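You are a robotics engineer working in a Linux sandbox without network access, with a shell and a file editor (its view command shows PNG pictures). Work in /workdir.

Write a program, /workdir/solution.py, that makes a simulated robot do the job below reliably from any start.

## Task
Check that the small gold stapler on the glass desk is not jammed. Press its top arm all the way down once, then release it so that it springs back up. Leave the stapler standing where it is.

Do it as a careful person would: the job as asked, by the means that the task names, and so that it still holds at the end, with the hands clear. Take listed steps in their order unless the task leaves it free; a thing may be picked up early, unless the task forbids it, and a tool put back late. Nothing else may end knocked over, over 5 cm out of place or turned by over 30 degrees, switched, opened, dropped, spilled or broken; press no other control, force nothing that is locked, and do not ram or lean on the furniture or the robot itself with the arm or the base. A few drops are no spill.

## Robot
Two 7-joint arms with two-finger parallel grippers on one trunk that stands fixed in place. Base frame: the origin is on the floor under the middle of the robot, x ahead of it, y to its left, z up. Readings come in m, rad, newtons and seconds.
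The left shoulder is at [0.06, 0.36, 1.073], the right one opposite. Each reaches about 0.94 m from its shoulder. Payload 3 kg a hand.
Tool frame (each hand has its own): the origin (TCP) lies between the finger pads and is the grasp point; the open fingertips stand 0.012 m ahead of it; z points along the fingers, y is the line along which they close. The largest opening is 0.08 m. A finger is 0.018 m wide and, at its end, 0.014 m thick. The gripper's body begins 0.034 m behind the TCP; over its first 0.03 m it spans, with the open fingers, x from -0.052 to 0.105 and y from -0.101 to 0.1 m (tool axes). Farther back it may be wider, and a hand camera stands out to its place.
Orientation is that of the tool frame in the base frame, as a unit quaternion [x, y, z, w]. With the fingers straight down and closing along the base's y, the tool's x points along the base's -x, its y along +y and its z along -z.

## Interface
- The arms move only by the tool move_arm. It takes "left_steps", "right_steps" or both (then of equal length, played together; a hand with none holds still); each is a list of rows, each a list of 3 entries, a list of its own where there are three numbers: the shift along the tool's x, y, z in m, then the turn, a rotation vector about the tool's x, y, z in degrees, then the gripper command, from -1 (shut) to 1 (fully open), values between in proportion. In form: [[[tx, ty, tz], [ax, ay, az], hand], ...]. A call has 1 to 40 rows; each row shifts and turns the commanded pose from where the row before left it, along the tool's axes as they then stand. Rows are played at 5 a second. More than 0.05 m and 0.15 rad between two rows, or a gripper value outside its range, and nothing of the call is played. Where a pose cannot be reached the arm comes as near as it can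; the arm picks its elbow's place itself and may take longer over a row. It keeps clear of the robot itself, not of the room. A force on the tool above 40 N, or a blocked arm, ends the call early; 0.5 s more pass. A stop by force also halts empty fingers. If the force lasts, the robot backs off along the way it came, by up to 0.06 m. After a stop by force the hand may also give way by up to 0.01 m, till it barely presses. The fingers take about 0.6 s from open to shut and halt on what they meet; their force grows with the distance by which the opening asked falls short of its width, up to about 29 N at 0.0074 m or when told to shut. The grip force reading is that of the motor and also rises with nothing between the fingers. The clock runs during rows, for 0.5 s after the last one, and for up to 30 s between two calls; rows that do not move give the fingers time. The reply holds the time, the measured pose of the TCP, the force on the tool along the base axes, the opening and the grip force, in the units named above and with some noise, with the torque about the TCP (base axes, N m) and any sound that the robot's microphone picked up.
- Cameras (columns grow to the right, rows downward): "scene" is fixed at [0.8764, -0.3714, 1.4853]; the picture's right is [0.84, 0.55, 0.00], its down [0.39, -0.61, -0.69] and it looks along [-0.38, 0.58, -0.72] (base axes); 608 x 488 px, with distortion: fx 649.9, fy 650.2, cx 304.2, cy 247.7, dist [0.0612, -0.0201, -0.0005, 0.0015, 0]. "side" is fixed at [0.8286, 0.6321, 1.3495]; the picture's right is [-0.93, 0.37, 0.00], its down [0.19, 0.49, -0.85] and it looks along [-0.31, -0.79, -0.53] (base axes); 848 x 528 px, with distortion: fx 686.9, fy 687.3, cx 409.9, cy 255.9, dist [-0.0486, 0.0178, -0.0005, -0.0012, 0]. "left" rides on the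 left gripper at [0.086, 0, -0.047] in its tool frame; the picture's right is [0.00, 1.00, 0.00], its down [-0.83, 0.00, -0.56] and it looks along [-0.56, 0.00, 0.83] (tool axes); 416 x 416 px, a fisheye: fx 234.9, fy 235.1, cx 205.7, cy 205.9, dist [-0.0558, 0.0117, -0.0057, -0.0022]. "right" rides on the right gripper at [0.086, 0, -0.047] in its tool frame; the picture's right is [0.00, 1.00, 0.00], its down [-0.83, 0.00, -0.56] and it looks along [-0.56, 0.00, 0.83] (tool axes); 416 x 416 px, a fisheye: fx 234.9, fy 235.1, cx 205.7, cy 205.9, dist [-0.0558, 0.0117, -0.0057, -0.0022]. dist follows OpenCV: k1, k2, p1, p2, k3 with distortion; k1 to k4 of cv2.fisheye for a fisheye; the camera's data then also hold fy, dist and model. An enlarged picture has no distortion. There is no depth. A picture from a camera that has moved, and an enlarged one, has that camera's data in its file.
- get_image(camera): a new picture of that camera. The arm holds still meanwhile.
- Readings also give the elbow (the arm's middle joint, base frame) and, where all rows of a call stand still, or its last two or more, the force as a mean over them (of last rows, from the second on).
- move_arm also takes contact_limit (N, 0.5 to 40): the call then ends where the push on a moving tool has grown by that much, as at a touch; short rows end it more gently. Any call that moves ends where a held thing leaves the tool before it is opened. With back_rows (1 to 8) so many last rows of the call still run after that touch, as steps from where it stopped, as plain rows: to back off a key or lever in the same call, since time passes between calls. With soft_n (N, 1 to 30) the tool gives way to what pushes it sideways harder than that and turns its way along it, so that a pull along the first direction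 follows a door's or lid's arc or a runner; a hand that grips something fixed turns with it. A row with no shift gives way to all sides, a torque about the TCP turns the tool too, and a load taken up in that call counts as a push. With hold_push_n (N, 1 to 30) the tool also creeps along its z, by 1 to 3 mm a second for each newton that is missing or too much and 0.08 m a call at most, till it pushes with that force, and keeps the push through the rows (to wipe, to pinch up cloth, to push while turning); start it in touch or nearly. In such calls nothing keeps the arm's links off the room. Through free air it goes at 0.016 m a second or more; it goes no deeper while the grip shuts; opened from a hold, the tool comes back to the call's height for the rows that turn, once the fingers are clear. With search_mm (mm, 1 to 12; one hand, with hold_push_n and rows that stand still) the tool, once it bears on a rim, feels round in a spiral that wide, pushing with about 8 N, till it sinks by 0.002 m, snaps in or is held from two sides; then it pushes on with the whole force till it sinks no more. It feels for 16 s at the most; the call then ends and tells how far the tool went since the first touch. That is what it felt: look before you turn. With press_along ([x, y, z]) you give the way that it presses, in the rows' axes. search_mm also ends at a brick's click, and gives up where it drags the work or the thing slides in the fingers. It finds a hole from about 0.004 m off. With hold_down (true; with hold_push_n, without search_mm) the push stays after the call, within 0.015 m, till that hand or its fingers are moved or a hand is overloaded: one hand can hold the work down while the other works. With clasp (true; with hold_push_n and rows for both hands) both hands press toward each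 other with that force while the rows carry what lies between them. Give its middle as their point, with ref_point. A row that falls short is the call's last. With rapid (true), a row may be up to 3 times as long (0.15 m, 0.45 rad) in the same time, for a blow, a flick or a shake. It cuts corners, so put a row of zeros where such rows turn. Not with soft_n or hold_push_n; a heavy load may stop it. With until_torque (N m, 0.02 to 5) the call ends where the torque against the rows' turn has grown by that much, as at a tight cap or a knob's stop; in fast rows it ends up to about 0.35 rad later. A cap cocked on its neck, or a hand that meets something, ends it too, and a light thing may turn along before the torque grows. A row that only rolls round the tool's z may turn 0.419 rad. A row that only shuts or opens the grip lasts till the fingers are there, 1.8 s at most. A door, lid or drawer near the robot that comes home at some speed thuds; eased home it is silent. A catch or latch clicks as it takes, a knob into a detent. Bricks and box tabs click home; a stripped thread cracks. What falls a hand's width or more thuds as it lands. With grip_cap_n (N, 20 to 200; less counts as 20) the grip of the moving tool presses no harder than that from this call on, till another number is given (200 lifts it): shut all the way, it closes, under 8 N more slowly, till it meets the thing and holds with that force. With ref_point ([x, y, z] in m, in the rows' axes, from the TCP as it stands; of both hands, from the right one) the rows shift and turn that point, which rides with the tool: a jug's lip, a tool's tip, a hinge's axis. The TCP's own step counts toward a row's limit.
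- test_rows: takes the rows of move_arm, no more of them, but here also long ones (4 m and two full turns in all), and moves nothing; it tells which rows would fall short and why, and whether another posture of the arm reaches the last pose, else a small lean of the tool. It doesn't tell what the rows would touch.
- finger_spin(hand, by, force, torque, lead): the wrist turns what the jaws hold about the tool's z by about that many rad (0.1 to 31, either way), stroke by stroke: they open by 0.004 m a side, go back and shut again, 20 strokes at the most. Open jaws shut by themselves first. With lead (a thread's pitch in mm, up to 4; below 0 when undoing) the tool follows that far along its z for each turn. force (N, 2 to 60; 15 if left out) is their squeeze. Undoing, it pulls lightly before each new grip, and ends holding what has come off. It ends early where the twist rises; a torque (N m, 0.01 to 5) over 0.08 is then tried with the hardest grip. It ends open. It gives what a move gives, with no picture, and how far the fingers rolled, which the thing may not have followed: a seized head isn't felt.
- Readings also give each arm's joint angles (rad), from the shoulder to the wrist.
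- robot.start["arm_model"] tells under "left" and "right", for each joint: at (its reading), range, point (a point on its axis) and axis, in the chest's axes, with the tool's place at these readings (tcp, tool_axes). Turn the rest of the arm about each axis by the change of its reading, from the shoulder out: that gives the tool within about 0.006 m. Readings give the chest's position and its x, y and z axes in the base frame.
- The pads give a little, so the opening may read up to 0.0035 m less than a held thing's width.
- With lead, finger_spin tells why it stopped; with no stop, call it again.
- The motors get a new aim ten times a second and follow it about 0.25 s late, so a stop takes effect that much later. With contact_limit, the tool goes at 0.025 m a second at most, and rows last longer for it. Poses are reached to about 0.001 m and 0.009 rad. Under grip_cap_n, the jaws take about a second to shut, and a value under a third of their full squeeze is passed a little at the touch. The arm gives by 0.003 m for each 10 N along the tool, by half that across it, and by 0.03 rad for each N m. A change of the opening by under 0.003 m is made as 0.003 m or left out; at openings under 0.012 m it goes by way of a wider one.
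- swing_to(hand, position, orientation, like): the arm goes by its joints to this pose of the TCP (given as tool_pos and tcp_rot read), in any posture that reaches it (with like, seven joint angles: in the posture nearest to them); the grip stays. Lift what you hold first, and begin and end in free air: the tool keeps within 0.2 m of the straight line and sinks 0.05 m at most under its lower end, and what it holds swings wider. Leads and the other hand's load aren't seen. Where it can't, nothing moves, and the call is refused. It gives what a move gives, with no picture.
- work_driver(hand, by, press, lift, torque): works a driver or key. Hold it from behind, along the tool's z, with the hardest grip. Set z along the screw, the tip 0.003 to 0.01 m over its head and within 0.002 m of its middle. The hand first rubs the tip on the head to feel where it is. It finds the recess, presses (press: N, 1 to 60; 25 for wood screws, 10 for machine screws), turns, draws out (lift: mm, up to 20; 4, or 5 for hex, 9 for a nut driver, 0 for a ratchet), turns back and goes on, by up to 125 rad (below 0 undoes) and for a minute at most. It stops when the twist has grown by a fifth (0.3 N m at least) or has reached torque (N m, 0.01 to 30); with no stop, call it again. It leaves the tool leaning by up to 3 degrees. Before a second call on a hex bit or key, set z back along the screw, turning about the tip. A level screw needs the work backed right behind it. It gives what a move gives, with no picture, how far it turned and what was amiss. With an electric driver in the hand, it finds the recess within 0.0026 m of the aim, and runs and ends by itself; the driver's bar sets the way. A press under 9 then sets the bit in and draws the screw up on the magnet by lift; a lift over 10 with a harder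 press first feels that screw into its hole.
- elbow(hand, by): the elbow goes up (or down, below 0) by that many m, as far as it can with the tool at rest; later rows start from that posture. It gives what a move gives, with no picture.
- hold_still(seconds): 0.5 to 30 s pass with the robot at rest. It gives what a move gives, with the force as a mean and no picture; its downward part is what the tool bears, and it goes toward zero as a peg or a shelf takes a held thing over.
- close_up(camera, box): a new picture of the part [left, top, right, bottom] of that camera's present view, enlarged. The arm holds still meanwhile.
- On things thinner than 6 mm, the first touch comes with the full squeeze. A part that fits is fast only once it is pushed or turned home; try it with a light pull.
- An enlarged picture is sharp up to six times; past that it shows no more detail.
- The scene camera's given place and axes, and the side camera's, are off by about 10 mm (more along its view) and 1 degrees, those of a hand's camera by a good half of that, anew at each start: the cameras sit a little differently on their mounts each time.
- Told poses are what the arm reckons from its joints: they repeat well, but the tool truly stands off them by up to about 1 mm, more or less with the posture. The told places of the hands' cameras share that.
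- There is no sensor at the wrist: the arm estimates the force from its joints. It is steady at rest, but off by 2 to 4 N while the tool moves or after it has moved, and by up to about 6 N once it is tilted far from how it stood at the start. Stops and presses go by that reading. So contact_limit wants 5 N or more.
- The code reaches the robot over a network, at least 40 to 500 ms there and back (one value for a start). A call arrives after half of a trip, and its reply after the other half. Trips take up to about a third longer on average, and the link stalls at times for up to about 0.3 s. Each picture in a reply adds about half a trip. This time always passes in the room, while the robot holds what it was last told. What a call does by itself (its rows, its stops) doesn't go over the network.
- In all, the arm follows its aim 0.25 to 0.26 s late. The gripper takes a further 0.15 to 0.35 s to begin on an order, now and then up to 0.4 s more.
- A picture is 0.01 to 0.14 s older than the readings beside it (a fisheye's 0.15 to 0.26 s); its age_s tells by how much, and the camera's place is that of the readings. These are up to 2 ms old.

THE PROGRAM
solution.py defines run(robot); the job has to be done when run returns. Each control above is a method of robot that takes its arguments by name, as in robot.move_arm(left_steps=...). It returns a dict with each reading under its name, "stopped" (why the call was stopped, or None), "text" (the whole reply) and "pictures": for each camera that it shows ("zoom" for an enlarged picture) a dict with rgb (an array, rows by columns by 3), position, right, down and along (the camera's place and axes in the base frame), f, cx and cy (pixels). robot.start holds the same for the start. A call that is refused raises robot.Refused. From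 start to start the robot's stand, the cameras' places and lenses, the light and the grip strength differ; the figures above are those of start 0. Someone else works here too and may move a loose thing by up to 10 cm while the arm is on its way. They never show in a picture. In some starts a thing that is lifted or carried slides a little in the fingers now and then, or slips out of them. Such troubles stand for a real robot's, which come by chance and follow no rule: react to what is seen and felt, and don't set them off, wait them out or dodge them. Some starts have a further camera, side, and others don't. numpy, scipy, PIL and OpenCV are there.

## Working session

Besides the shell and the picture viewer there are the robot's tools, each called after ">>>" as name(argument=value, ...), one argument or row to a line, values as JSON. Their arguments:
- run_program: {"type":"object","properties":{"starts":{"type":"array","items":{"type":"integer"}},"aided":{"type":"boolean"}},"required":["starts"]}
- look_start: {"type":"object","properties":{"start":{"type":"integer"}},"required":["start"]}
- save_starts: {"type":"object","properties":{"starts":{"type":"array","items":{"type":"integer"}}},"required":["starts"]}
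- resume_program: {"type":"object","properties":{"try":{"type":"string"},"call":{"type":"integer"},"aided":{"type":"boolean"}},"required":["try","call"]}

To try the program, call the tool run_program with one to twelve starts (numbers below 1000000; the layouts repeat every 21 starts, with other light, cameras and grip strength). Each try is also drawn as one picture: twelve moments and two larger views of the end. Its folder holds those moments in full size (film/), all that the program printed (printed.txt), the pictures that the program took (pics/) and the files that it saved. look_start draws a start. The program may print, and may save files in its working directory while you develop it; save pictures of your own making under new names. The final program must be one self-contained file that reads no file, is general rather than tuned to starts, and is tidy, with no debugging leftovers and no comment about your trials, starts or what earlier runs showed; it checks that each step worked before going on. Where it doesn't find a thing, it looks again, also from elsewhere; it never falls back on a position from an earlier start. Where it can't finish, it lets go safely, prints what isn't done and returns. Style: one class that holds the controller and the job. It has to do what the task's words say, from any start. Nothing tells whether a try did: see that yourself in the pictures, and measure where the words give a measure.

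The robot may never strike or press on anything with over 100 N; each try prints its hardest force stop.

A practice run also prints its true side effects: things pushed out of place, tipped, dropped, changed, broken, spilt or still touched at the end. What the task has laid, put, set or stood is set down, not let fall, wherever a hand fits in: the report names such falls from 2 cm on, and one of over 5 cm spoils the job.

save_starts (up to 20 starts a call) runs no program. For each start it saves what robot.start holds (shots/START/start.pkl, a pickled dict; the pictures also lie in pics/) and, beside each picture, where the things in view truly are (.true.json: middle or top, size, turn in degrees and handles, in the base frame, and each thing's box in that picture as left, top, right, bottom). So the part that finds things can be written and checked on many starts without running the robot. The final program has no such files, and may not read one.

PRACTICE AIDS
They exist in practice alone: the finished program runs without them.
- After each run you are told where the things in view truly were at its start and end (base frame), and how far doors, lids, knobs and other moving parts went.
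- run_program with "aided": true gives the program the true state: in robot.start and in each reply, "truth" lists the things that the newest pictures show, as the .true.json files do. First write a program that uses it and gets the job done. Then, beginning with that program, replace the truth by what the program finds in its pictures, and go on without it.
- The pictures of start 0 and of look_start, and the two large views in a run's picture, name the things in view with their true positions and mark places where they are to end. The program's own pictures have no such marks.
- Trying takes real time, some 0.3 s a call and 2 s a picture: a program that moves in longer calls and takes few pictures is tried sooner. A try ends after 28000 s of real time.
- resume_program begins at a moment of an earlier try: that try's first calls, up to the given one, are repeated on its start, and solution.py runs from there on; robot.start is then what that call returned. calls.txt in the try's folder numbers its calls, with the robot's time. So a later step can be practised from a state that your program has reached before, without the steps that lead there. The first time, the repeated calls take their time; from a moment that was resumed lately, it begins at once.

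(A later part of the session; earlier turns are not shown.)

View /workdir/dev/m.png

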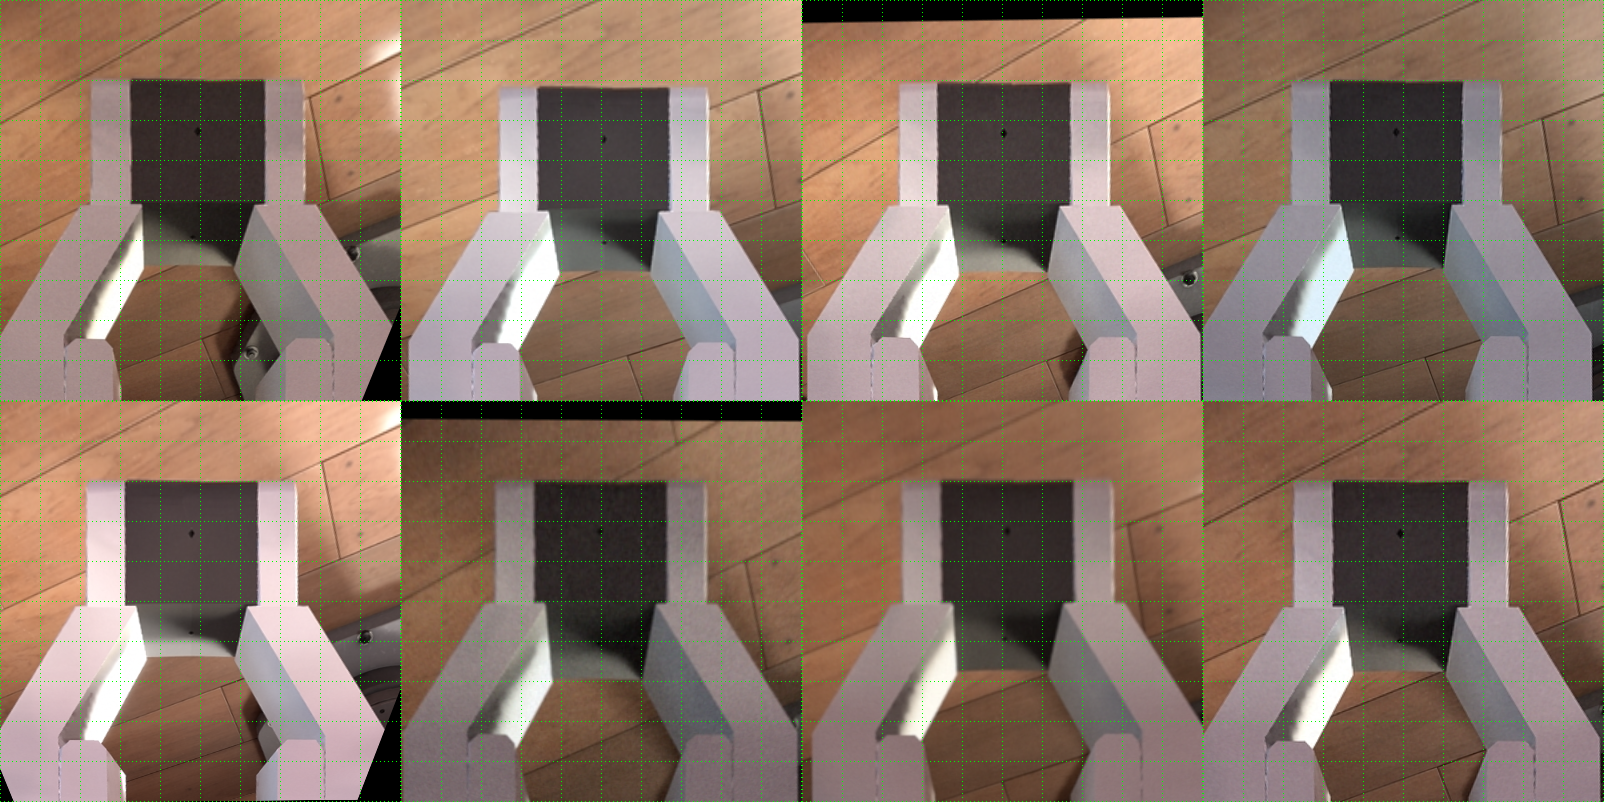

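```bash
cd /workdir; cat > solution.py <<'E'
"""Press the small gold stapler's top arm all the way down once and let it spring back.

The stapler's pose is [x, y, z, yaw]: the middle of its top face and the heading of its nose.
The hand works with shut fingers, leaning away from its shoulder with its camera on top: that
gives the longest reach, and the camera looks straight down past the fingertips.
"""
import cv2
import numpy as np
from scipy.optimize import least_squares
from scipy.spatial.transform import Rotation


class StaplerCheck:
    # The stapler, in m: half length, half width and edge radius of its two parts.
    ARM = (0.0462, 0.0126, 0.0048)
    BASE = (0.0486, 0.0135, 0.0080)
    HEIGHT = 0.033
    PRESS_AT = 0.031             # from the middle toward the nose
    DESK_HEIGHTS = (0.60, 0.95)

    # The hand, in its tool frame.
    CAMERA = np.array([0.086, 0.0, -0.047])
    TIP = np.array([-0.009, 0.0, 0.012])       # the lowest edge of the leaning fingers
    WRIST = np.array([-0.088, 0.0, -0.207])
    FINGER_FACE = 0.009                        # x of the side that the camera sees
    FINGER = np.array([[8.3, 9.9], [13.1, 9.9], [13.1, -5.8], [14.6, -5.8], [22.0, -18.0],
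                       [14.6, -18.0], [7.4, -5.8], [8.3, -5.8]]) / 1000    # its white part: y, z
    STILL = [[0, 0, 0], [0, 0, 0], -1]

    # The press, in m and N.
    HOVER = 0.015
    STEP = 0.003
    FULL_PUSH = 22.0
    MOST_PUSH = 33.0
    LEAST_TRAVEL = 0.003
    MOST_TRAVEL = 0.014
    ATTEMPTS = 6

    def __init__(self, robot):
        self.robot = robot
        self.state = robot.start
        self.hand = None
        self.lean = np.radians(42)
        self.camera_shift = {"left": np.zeros(3), "right": np.zeros(3)}
        self.shape = self.stapler_shape()

    # ------------------------------------------------------------------ cameras

    @staticmethod
    def axes(view):
        return np.array([view["right"], view["down"], view["along"]])

    @staticmethod
    def lens(view):
        matrix = np.array([[view["f"], 0, view["cx"]],
                           [0, view.get("fy", view["f"]), view["cy"]], [0, 0, 1]], float)
        return matrix, np.asarray(view.get("dist", np.zeros(5)), float)

    def project(self, view, points):
        """Pixels of base-frame points."""
        local = (np.reshape(points, (-1, 3)) - view["position"]) @ self.axes(view).T
        model = cv2.fisheye if view.get("model") == "fisheye" else cv2
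        pixels = model.projectPoints(local[:, None], np.zeros(3), np.zeros(3), *self.lens(view))[0]
        return pixels[:, 0]

    def rays(self, view, pixels):
        """Base-frame unit rays through pixels."""
        model = cv2.fisheye if view.get("model") == "fisheye" else cv2
        flat = model.undistortPoints(np.asarray(pixels, float)[:, None], *self.lens(view))[:, 0]
        rays = np.column_stack([flat, np.ones(len(flat))]) @ self.axes(view)
        return rays / np.linalg.norm(rays, axis=1, keepdims=True)

    def sample(self, view, image, points):
        """The image's values at a grid (rows by columns by 3) of base-frame points."""
        pixels = self.project(view, points).reshape(*points.shape[:2], 2).astype(np.float32)
        return cv2.remap(image, pixels, None, cv2.INTER_LINEAR, borderMode=cv2.BORDER_REPLICATE)

    def mounted(self, view):
        """A hand camera's view with the measured error of its mount taken out."""
        shift = self.tool()[1].apply(self.camera_shift[self.hand])
        return dict(view, position=np.asarray(view["position"]) + shift)

    def picture(self, camera):
        return self.robot.get_image(camera=camera)["pictures"][camera]

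    def calibrate(self, view):
        """Find where the hand camera truly sits from how it sees the shut fingers."""
        grain = 0.00025
        ys, zs = np.arange(-0.026, 0.026, grain), np.arange(-0.018, 0.014, grain)
        pattern = np.zeros((len(zs), len(ys)), np.uint8)
        for side in (-1, 1):
            corners = (self.FINGER * [side, 1] - [ys[0], zs[0]]) / grain
            cv2.fillPoly(pattern, [np.round(corners * 16).astype(np.int32)], 255, cv2.LINE_AA, 4)
        near = (cv2.dilate(pattern, np.ones((17, 17), np.uint8)) > 0).astype(np.float32)
        pattern = cv2.GaussianBlur(pattern.astype(np.float32), (0, 0), 1.5)

        margin = 0.022
        y, z = np.meshgrid(np.arange(ys[0] - margin, ys[-1] + margin, grain),
                           np.arange(zs[0] - margin, zs[-1] + margin, grain))
        blue = np.sqrt(view["rgb"][:, :, 2].astype(np.float32))
        position, rotation = self.tool()
        best, shift = 0.0, None
        for dx in np.arange(-margin, margin, 0.001):
            face = np.dstack([np.full_like(y, self.FINGER_FACE - dx), y, z])
            flat = self.sample(view, blue, position + face @ rotation.as_matrix().T)
            match = cv2.matchTemplate(flat, pattern, cv2.TM_CCOEFF_NORMED, mask=near)
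            _, score, _, (column, row) = cv2.minMaxLoc(np.nan_to_num(match, posinf=0, neginf=0))
            if score > best:
                best, shift = score, np.array([dx, margin - column * grain, margin - row * grain])
        self.dbg = best
        if best < 0.6:
            return False
        self.camera_shift[self.hand] = shift
        return True

    # ------------------------------------------------------------------ seeing the stapler

    def stapler_shape(self):
        """Points on the rounded corners of the arm and of the base, which span its outline."""
        around = np.linspace(0, np.pi / 2, 5)
        a, e = (g.ravel() for g in np.meshgrid(around, np.radians([-45, 0, 30, 60, 90])))
        length, width, r = self.ARM
        corner = [np.column_stack([length - r + r * np.cos(a) * np.cos(e),
                                   width - r + r * np.sin(a) * np.cos(e), r * np.sin(e) - r])]
        length, width, r = self.BASE
        for rise in (0.001, 0.005):
            corner.append(np.column_stack([length - r + r * np.cos(around),
                                           width - r + r * np.sin(around),
                                           np.full(len(around), rise - self.HEIGHT)]))
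        return np.vstack([np.vstack(corner) * [u, w, 1] for u in (-1, 1) for w in (-1, 1)])

    @staticmethod
    def place(pose, points):
        """Points of the stapler's own frame (x toward the nose) in the base frame."""
        c, s = np.cos(pose[3]), np.sin(pose[3])
        return np.asarray(points) @ np.array([[c, s, 0], [-s, c, 0], [0, 0, 1]]) + pose[:3]

    @staticmethod
    def goldness(view):
        """High on yellow; about zero on grey, white and the brown of wood."""
        r, g, b = cv2.split(cv2.GaussianBlur(view["rgb"].astype(np.float32), (0, 0), 1.0))
        gold = np.minimum(r, g) - b - 0.6 * np.abs(r - g)
        return gold - np.median(gold)

    @staticmethod
    def outline(view, patch):
        """The outline of the bright thing at a gold patch, without its dim mirror image."""
        hull = cv2.convexHull(cv2.findNonZero(patch))
        left, top, width, height = cv2.boundingRect(hull)
        rim = 2 + max(width, height) // 16
        left, top = max(left - 2 * rim, 0), max(top - 2 * rim, 0)
        crop = np.s_[top:top + height + 4 * rim, left:left + width + 4 * rim]
        green = view["rgb"][crop][:, :, 1].astype(np.float32)
        inside = cv2.fillConvexPoly(np.zeros(green.shape, np.uint8), hull - [left, top], 1)
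        away = cv2.distanceTransform(1 - inside, cv2.DIST_L2, 3)
        if not (away > rim).any():
            return None
        lit = np.percentile(green[patch[crop] > 0], 65)
        ground = np.median(green[away > rim])
        if lit < ground + 25:
            return None
        fine = 3
        green, away = (cv2.resize(i, None, fx=fine, fy=fine) for i in (green, away))
        bright = ((green > (lit + ground) / 2) & (away <= rim)).astype(np.uint8)
        _, labels, stats, _ = cv2.connectedComponentsWithStats(bright)
        areas = stats[1:, cv2.CC_STAT_AREA]
        body = np.isin(labels, 1 + np.flatnonzero(areas > 0.08 * areas.max())).astype(np.uint8)
        return (cv2.convexHull(cv2.findNonZero(body))[:, 0] + 0.5) / fine - 0.5 + [left, top]

    def fit(self, view, outline):
        """The pose at which the stapler would show this outline, and the misfit in m."""
        rays = self.rays(view, outline)
        middle = rays.max(0) + rays.min(0)
        middle /= np.linalg.norm(middle)
        angles = np.linspace(0, 2 * np.pi, 48, endpoint=False)
        across = np.linalg.svd(middle[None])[2][1:].T @ [np.cos(angles), np.sin(angles)]

        def extents(directions):
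            return (directions @ across / (directions @ middle)[:, None]).max(0)

        seen = extents(rays)
        distance = self.BASE[0] / seen.max()

        def misfit(pose):
            return (extents(self.place(pose, self.shape) - view["position"]) - seen) * distance

        start = view["position"] + middle * distance + [0, 0, self.HEIGHT / 2]
        best = min((least_squares(misfit, [*start, yaw], loss="soft_l1", f_scale=0.001,
                                  x_scale=[1, 1, 1, 20], max_nfev=25)
                    for yaw in np.arange(4) * np.pi / 4), key=lambda result: result.cost)
        return best.x, np.abs(best.fun).mean()

    def sightings(self, view):
        """Poses of the things in a view that look like the stapler, the likeliest first."""
        gold = self.goldness(view)
        found = []
        for level in (12, 22):
            mask = cv2.morphologyEx((gold > level).astype(np.uint8), cv2.MORPH_CLOSE,
                                    np.ones((5, 5), np.uint8))
            _, labels, stats, _ = cv2.connectedComponentsWithStats(mask)
            for label in 1 + np.argsort(-stats[1:, cv2.CC_STAT_AREA])[:12]:
                if stats[label, cv2.CC_STAT_AREA] < 80:
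                    break
                patch = (labels == label).astype(np.uint8)
                outline = self.outline(view, patch)
                if outline is None or len(outline) < 5:
                    continue
                pose, misfit = self.fit(view, outline)
                colour = np.percentile(gold[patch > 0], 75)
                found.append((misfit, colour, level, pose))
        return found

    def tool(self):
        return (np.array(self.state[f"{self.hand}_tool_pos"]),
                Rotation.from_quat(self.state[f"{self.hand}_tcp_rot"]))
E
cat > dev/t1.py <<'E'
import pickle, sys, cv2, numpy as np, glob, json, time, types
sys.path.insert(0,'.')
from solution import *
np.set_printoptions(precision=1,suppress=True,linewidth=200)
X=pickle.load(open('dev/shape.pkl','rb'))[10:].reshape(-1,6)
for i,f in enumerate(sorted(glob.glob('runs/003_*'))):
    log=dict(pickle.load(open(f+'/log.pkl','rb')))
    S=StaplerCheck(types.SimpleNamespace(start=log['start'])); S.hand='left'
    b=[t for t in log['zoom2']['truth'] if t['name']=='small stapler'][0]
    T=np.array([*b['centre'][:2],0.793])
    print(f, X[i][:3])
    for k in (0,3):
        S.state=log[f'go{k}']; t=time.time(); S.calibrate(log[f'img{k}']['pictures']['left']); print('  cal',k,S.camera_shift['left']*1000,round(S.dbg,2),round(time.time()-t,2),end='')
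    print()
    for k in range(4):
        S.state=log[f'go{k}']; t=time.time()
        r=S.sightings(S.mounted(log[f'img{k}']['pictures']['left']))
        good=[x for x in r if np.linalg.norm(x[3][:3]-T)<0.04]; bad=[x for x in r if np.linalg.norm(x[3][:3]-T)>=0.04 and 0.6<x[3][2]<0.98]
        print('   ',k,' '.join(f"[{(p[:3]-T)*1000} {(np.degrees(p[3])-60+90)%180-90:.1f} m{m*1000:.2f} c{c:.0f}]" for m,c,l,p in good),'| bad',' '.join(f"m{m*1000:.1f}c{c:.0f}" for m,c,l,p in bad),round(time.time()-t,2))
E
python3 dev/t1.py
```

```text
runs/003_start0 [-3.5 -6.6  2.5]
  cal 0 [-4.  -6.8  2.5] 0.74 1.07  cal 3 [-4.  -6.   2.7] 0.78 1.06
    0 [[-0.2  1.2 -3. ] 0.0 m0.36 c21] [[  5.2  -3.4 -14.6] 2.4 m1.21 c25] | bad m4.2c20 m5.5c18 m5.4c26 0.12
    1 [[ 0.6  0.7 -3.4] -0.1 m0.26 c28] [[ 1.7 -0.6 -6.4] 1.6 m0.67 c32] | bad m2.3c20 m3.3c13 0.11
    2 [[-1.   2.   0.1] 0.4 m0.21 c27] [[-1.   2.   0.1] 0.4 m0.21 c28] | bad m6.7c17 m3.9c23 m3.2c26 m2.7c16 m2.6c25 0.14
    3 [[-0.8  0.6 -1.8] 0.6 m0.21 c31] [[-0.8  0.6 -1.9] 0.6 m0.21 c32] | bad m4.8c13 m3.9c15 0.14
runs/003_start1 [ 7.5  0.9 -4.6]
  cal 0 [ 8.  -1.3 -3. ] 0.71 1.01  cal 3 [ 8.  -1.  -3.8] 0.81 1.01
    0 [[-0.1 -3.3 -3. ] 0.6 m0.31 c33] [[ 0.3 -3.5 -3.7] 0.6 m0.28 c35] | bad m2.4c18 m7.7c20 m4.0c13 m1.8c22 m2.5c25 0.17
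    1 [[ 0.4 -1.5 -1.7] 0.7 m0.24 c35] [[ 0.6 -1.6 -2. ] 0.7 m0.26 c42] | bad m1.6c28 m3.0c25 m1.8c31 m3.0c27 0.12
    2 [[-0.7 -2.8  0.9] 0.3 m0.16 c43] [[-0.7 -2.8  0.8] 0.3 m0.17 c43] | bad m2.8c25 m7.5c26 m3.7c21 m1.1c14 m2.5c29 m4.7c27 0.15
    3 [[-0.6 -1.3 -0.8] -0.0 m0.12 c42] [[-0.6 -1.3 -0.9] -0.1 m0.12 c42] | bad m5.0c16 m2.2c18 m3.8c15 0.12
runs/003_start3 [-6.4  0.5  0. ]
  cal 0 [-7.   1.2 -1. ] 0.74 1.06  cal 3 [-7.   1.2 -0.8] 0.8 1.19
    0 [[ 3.  -3.2  0.7] -0.6 m0.30 c28] [[ 5.  -4.9 -3.6] 0.9 m0.70 c31] | bad m6.5c21 m5.5c23 m4.1c15 m2.2c26 m4.4c25 0.16
    1 [[ 2.  -2.5  0.8] -0.8 m0.30 c41] | bad m1.5c30 m3.7c35 m1.9c33 0.1
    2 [[ 2.3 -0.5  0.6] -0.5 m0.27 c38] [[ 2.3 -0.5  0.5] -0.5 m0.27 c38] | bad m7.3c22 m4.6c15 m1.9c16 0.1
    3 [[ 1.  -0.5 -0.1] -0.3 m0.19 c36] [[ 1.  -0.5 -0.1] -0.3 m0.19 c37] | bad m5.1c14 0.08
runs/003_start4 [-1.7  0.7 -1.6]
  cal 0 [-1.   1.2 -2.3] 0.68 1.01  cal 3 [-1.   0.7 -1.3] 0.78 1.05
    0 [[ 2.5  3.  -4. ] 0.9 m0.26 c24] [[  8.3   0.2 -13.1] 4.9 m1.23 c28] | bad m4.8c16 m4.8c17 0.07
    1 [[ 1.3  2.1 -1.1] 0.5 m0.18 c31] [[ 1.6  2.  -1.6] 0.5 m0.19 c33] | bad  0.05
    2 [[-0.6  0.7 -0.6] 1.3 m0.18 c32] [[-0.6  0.7 -0.7] 1.3 m0.19 c33] | bad m5.5c20 m4.5c28 0.08
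    3 [[-0.3  0.1 -1.2] 1.1 m0.15 c33] [[-0.3  0.1 -1.2] 1.1 m0.15 c34] | bad m3.2c13 0.07
runs/003_start5 [-8.6 -0.4 10.3]
  cal 0 [-8.  -0.3 10.2] 0.74 1.09  cal 3 [-8.  0. 10.] 0.8 1.08
    0 [[-1.  -4.3 -0.7] 0.2 m0.22 c28] [[-0.5 -4.8 -2.2] 1.0 m0.44 c31] | bad m2.1c16 m5.4c19 m5.9c18 0.1
    1 [[ 0.  -3.  -0.5] 0.5 m0.28 c29] [[ 0.5 -3.6 -1.9] 1.4 m0.49 c33] | bad m3.9c15 0.08
    2 [[-1.1 -3.2  1.1] 0.0 m0.23 c30] [[-1.1 -3.2  1.1] 0.0 m0.23 c31] | bad m4.5c18 m2.0c14 0.06
    3 [[-0.9 -2.   0.5] -0.2 m0.17 c27] [[-0.9 -2.   0.4] -0.2 m0.17 c28] | bad  0.04
runs/003_start6 [ -0.6  -2.8 -10.1]
  cal 0 [-1.  -1.8 -9.5] 0.73 1.0  cal 3 [-1.  -2.3 -9.3] 0.79 1.0
    0 [[-0.9  0.7 -3.5] -0.2 m0.19 c21] [[  3.3  -2.6 -12.9] 2.9 m0.94 c25] | bad m4.2c18 m4.6c24 m4.8c18 0.1
    1 [[-0.6 -0.1 -2.7] 0.1 m0.22 c29] [[-0.3 -0.3 -3.2] 0.0 m0.22 c32] | bad m3.6c21 m3.3c13 m3.4c23 0.1
    2 [[-1.5  1.3  2.3] 0.1 m0.27 c28] [[-1.5  1.3  2.2] 0.0 m0.26 c29] | bad m3.8c24 m7.6c17 m2.9c33 m2.6c26 m3.1c40 0.12
    3 [[-1.  -0.  -1.2] 0.1 m0.21 c29] [[-1.  -0.  -1.2] 0.1 m0.21 c30] | bad m4.2c21 0.09
runs/003_start7 [ 4.6 -1.8 -6. ]
  cal 0 [ 4.  -2.8 -6.5] 0.7 1.06  cal 3 [ 5.  -2.3 -6.5] 0.78 1.1
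    0 [[ 0.2 -2.7  0.2] -0.2 m0.26 c19] | bad m4.2c18 m3.7c23 m4.0c14 m3.9c25 0.09
    1 [[ 1.2 -0.8  0.1] -0.3 m0.27 c27] [[ 1.7 -1.4 -1.8] 0.8 m0.60 c31] | bad m3.0c19 0.05
    2 [[ 0.7 -0.5  1.8] -0.0 m0.19 c27] [[ 0.7 -0.5  1.8] -0.0 m0.19 c28] | bad m3.9c24 m5.5c17 m3.8c26 m1.6c16 m2.9c16 m2.5c26 0.14
    3 [[ 0.1 -0.2  0.2] -0.2 m0.17 c28] [[ 0.1 -0.2  0.2] -0.2 m0.17 c29] | bad m4.1c21 m1.5c15 0.07
runs/003_start8 [ 6.4 -0.1 -4.2]
  cal 0 [ 5.  -0.8 -3.8] 0.71 1.05  cal 3 [ 5.  -0.3 -4.5] 0.79 1.04
    0 [[ 1.3 -1.5 -1.6] 0.9 m0.34 c24] [[ 4.6 -4.2 -9.3] 3.7 m0.84 c28] | bad m5.9c18 m4.2c21 m3.6c17 0.11
    1 [[ 0.5 -0.7 -1. ] 0.8 m0.29 c30] [[ 0.7 -0.8 -1.3] 0.7 m0.29 c33] | bad m3.3c13 m3.5c20 0.06
    2 [[-0.7 -1.6 -1.9] 0.6 m0.23 c30] [[-0.7 -1.6 -2.1] 0.6 m0.23 c31] | bad m7.1c18 m2.5c20 m3.5c30 0.08
    3 [[-0.3 -0.9 -1. ] -0.0 m0.19 c29] [[-0.3 -0.9 -1. ] -0.0 m0.19 c30] | bad m5.0c19 0.07
```

```bash
cd /workdir; cat > dev/t2.py <<'E'
import pickle, sys, cv2, numpy as np, glob, json, time, types, os
sys.path.insert(0,'.')
from solution import *
np.set_printoptions(precision=0,suppress=True,linewidth=200)
for i in sorted(int(x) for x in os.listdir('shots')):
    d=pickle.load(open(f'shots/{i}/start.pkl','rb'))
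    a=[x for x in json.load(open(f'shots/{i}/pics/000_scene.true.json'))['things'] if x['name']=='stapler arm'][0]
    T=np.array(a['centre'])+[0.001,0.001,0.007]
    S=StaplerCheck(types.SimpleNamespace(start=d)); print(i,end=' ')
    for c in ('scene','side'):
        if c not in d['pictures']: continue
        r=sorted(S.sightings(d['pictures'][c]),key=lambda x:x[0])
        good=[x for x in r if np.linalg.norm(x[3][:3]-T)<0.12]; bad=[x for x in r if np.linalg.norm(x[3][:3]-T)>=0.12 and 0.6<x[3][2]<0.98]
        print('|',' '.join(f"{(p[:3]-T)*1000} {(np.degrees(p[3])-60+90)%180-90:.0f} m{m*1000:.2f} c{c:.0f}" for m,c,l,p in good[:1]),'bad',' '.join(f"m{m*1000:.1f}c{c:.0f}" for m,c,l,p in bad[:2]),end=' ')
    print()
ims=[]
for i,f in enumerate(sorted(glob.glob('runs/003_*'))):
    log=dict(pickle.load(open(f+'/log.pkl','rb')))
    S=StaplerCheck(types.SimpleNamespace(start=log['start'])); S.hand='left'
    col=[]
    for k in (0,1):
        S.state=log[f'go{k}']
        r=min(S.sightings(log[f'img{k}']['pictures']['left']),key=lambda x:x[0]); p=r[3].copy()
        if np.sin(p[3])>0: p[3]+=np.pi
        u,z=np.meshgrid(np.arange(-0.055,0.055,0.00025),np.arange(0.005,-0.04,-0.00025))
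        v=log[f'zoom{k}']['pictures']['zoom']
        im=S.sample(v,v['rgb'][:,:,::-1].copy(),S.place(p,np.dstack([u,0*u-0.012,z])))
        im[20::40,::4]=(0,255,0); im[::4,20::40]=(0,255,0); col.append(im)
    ims.append(np.vstack(col))
cv2.imwrite('dev/m.png',np.vstack([np.hstack(ims[:4]),np.hstack(ims[4:])]))
E
python3 dev/t2.py
```

```text
0 | [-24. -13. -25.] 0 m0.20 c31 bad m1.5c20 | [-10. -13.  -5.] 1 m1.38 c29 bad m2.5c22 m2.7c20 
1 | [-12. -53. -82.] 4 m1.37 c37 bad m1.2c39 | [-5. -8.  5.] 0 m0.18 c31 bad m1.6c17 m5.1c21 
2 | [  8. -10. -12.] -0 m0.21 c29 bad m1.4c24 m1.6c26 | [-18.   1. -25.] 0 m0.46 c35 bad  
3 | [  2.   2. -19.] 0 m0.27 c30 bad  | [-19. -41. -70.] 4 m1.23 c34 bad m1.0c34 
4 | [ -5.   8. -21.] 2 m0.72 c33 bad  | [  4.  -9. -28.] 1 m0.85 c34 bad m5.0c61 m6.1c60 
5 | [-15.  -4.  -6.] -2 m0.51 c28 bad m3.1c32 | [-5. -6. -9.] 0 m1.21 c23 bad m3.9c14 
6 | [ -4.   5. -18.] 0 m0.20 c35 bad m1.6c25 m1.6c13 | [  3. -35. -52.] 0 m1.01 c38 bad m2.2c64 m2.7c86 
7 | [-58. -42. -84.] 3 m1.34 c45 bad  | [-17.   1.  -3.] 1 m0.29 c27 bad m3.0c20 
8 | [  5. -20.  -6.] -1 m0.25 c39 bad  | [ -3. -36. -53.] 3 m1.53 c26 bad  
9 | [-13.   7.   8.] -0 m0.20 c29 bad  | [  4. -26. -17.] 2 m1.49 c25 bad  
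10 | [  4. -36. -35.] 4 m1.81 c35 bad  | [ 1.  5. -9.] -0 m0.27 c28 bad  
11 | [12. -8.  0.] 0 m0.54 c31 bad  | [-14.  -2.  -4.] -0 m0.21 c26 bad m1.5c27 m2.6c20 
12 | [-11. -43. -62.] 4 m1.47 c42 bad  | [-13.  -9.  -8.] 0 m0.36 c37 bad  
13 | [-35. -52. -70.] 1 m1.40 c38 bad m1.3c32 m4.3c13 | [-3.  5.  6.] 0 m0.23 c40 bad m1.5c13 m5.3c23 
14 | [-5. 13.  9.] 1 m0.20 c33 bad m1.8c32 m2.1c29 | [  4. -16. -15.] 0 m0.74 c28 bad m2.3c50 m2.5c18 
15 | [ 2.  3. -0.] 1 m0.25 c29 bad m4.5c19 | [-21. -12. -47.] 3 m0.64 c31 bad  
16 | [ 6. -5.  3.] 0 m0.21 c33 bad m1.5c13 | [-32. -38. -41.] -2 m1.73 c20 bad  
17 |  bad m1.3c40 m1.4c50 | [-47.  15. -61.] 4 m1.28 c40 bad m2.3c13 m2.4c13 
18 | [-21.  18.  -1.] 1 m0.23 c32 bad  | [-22.  -9. -55.] 2 m0.58 c37 bad  
19 | [ 18. -16.   2.] 1 m0.68 c32 bad  | [ -2. -72. -70.] -0 m2.12 c33 bad m2.4c25 
```

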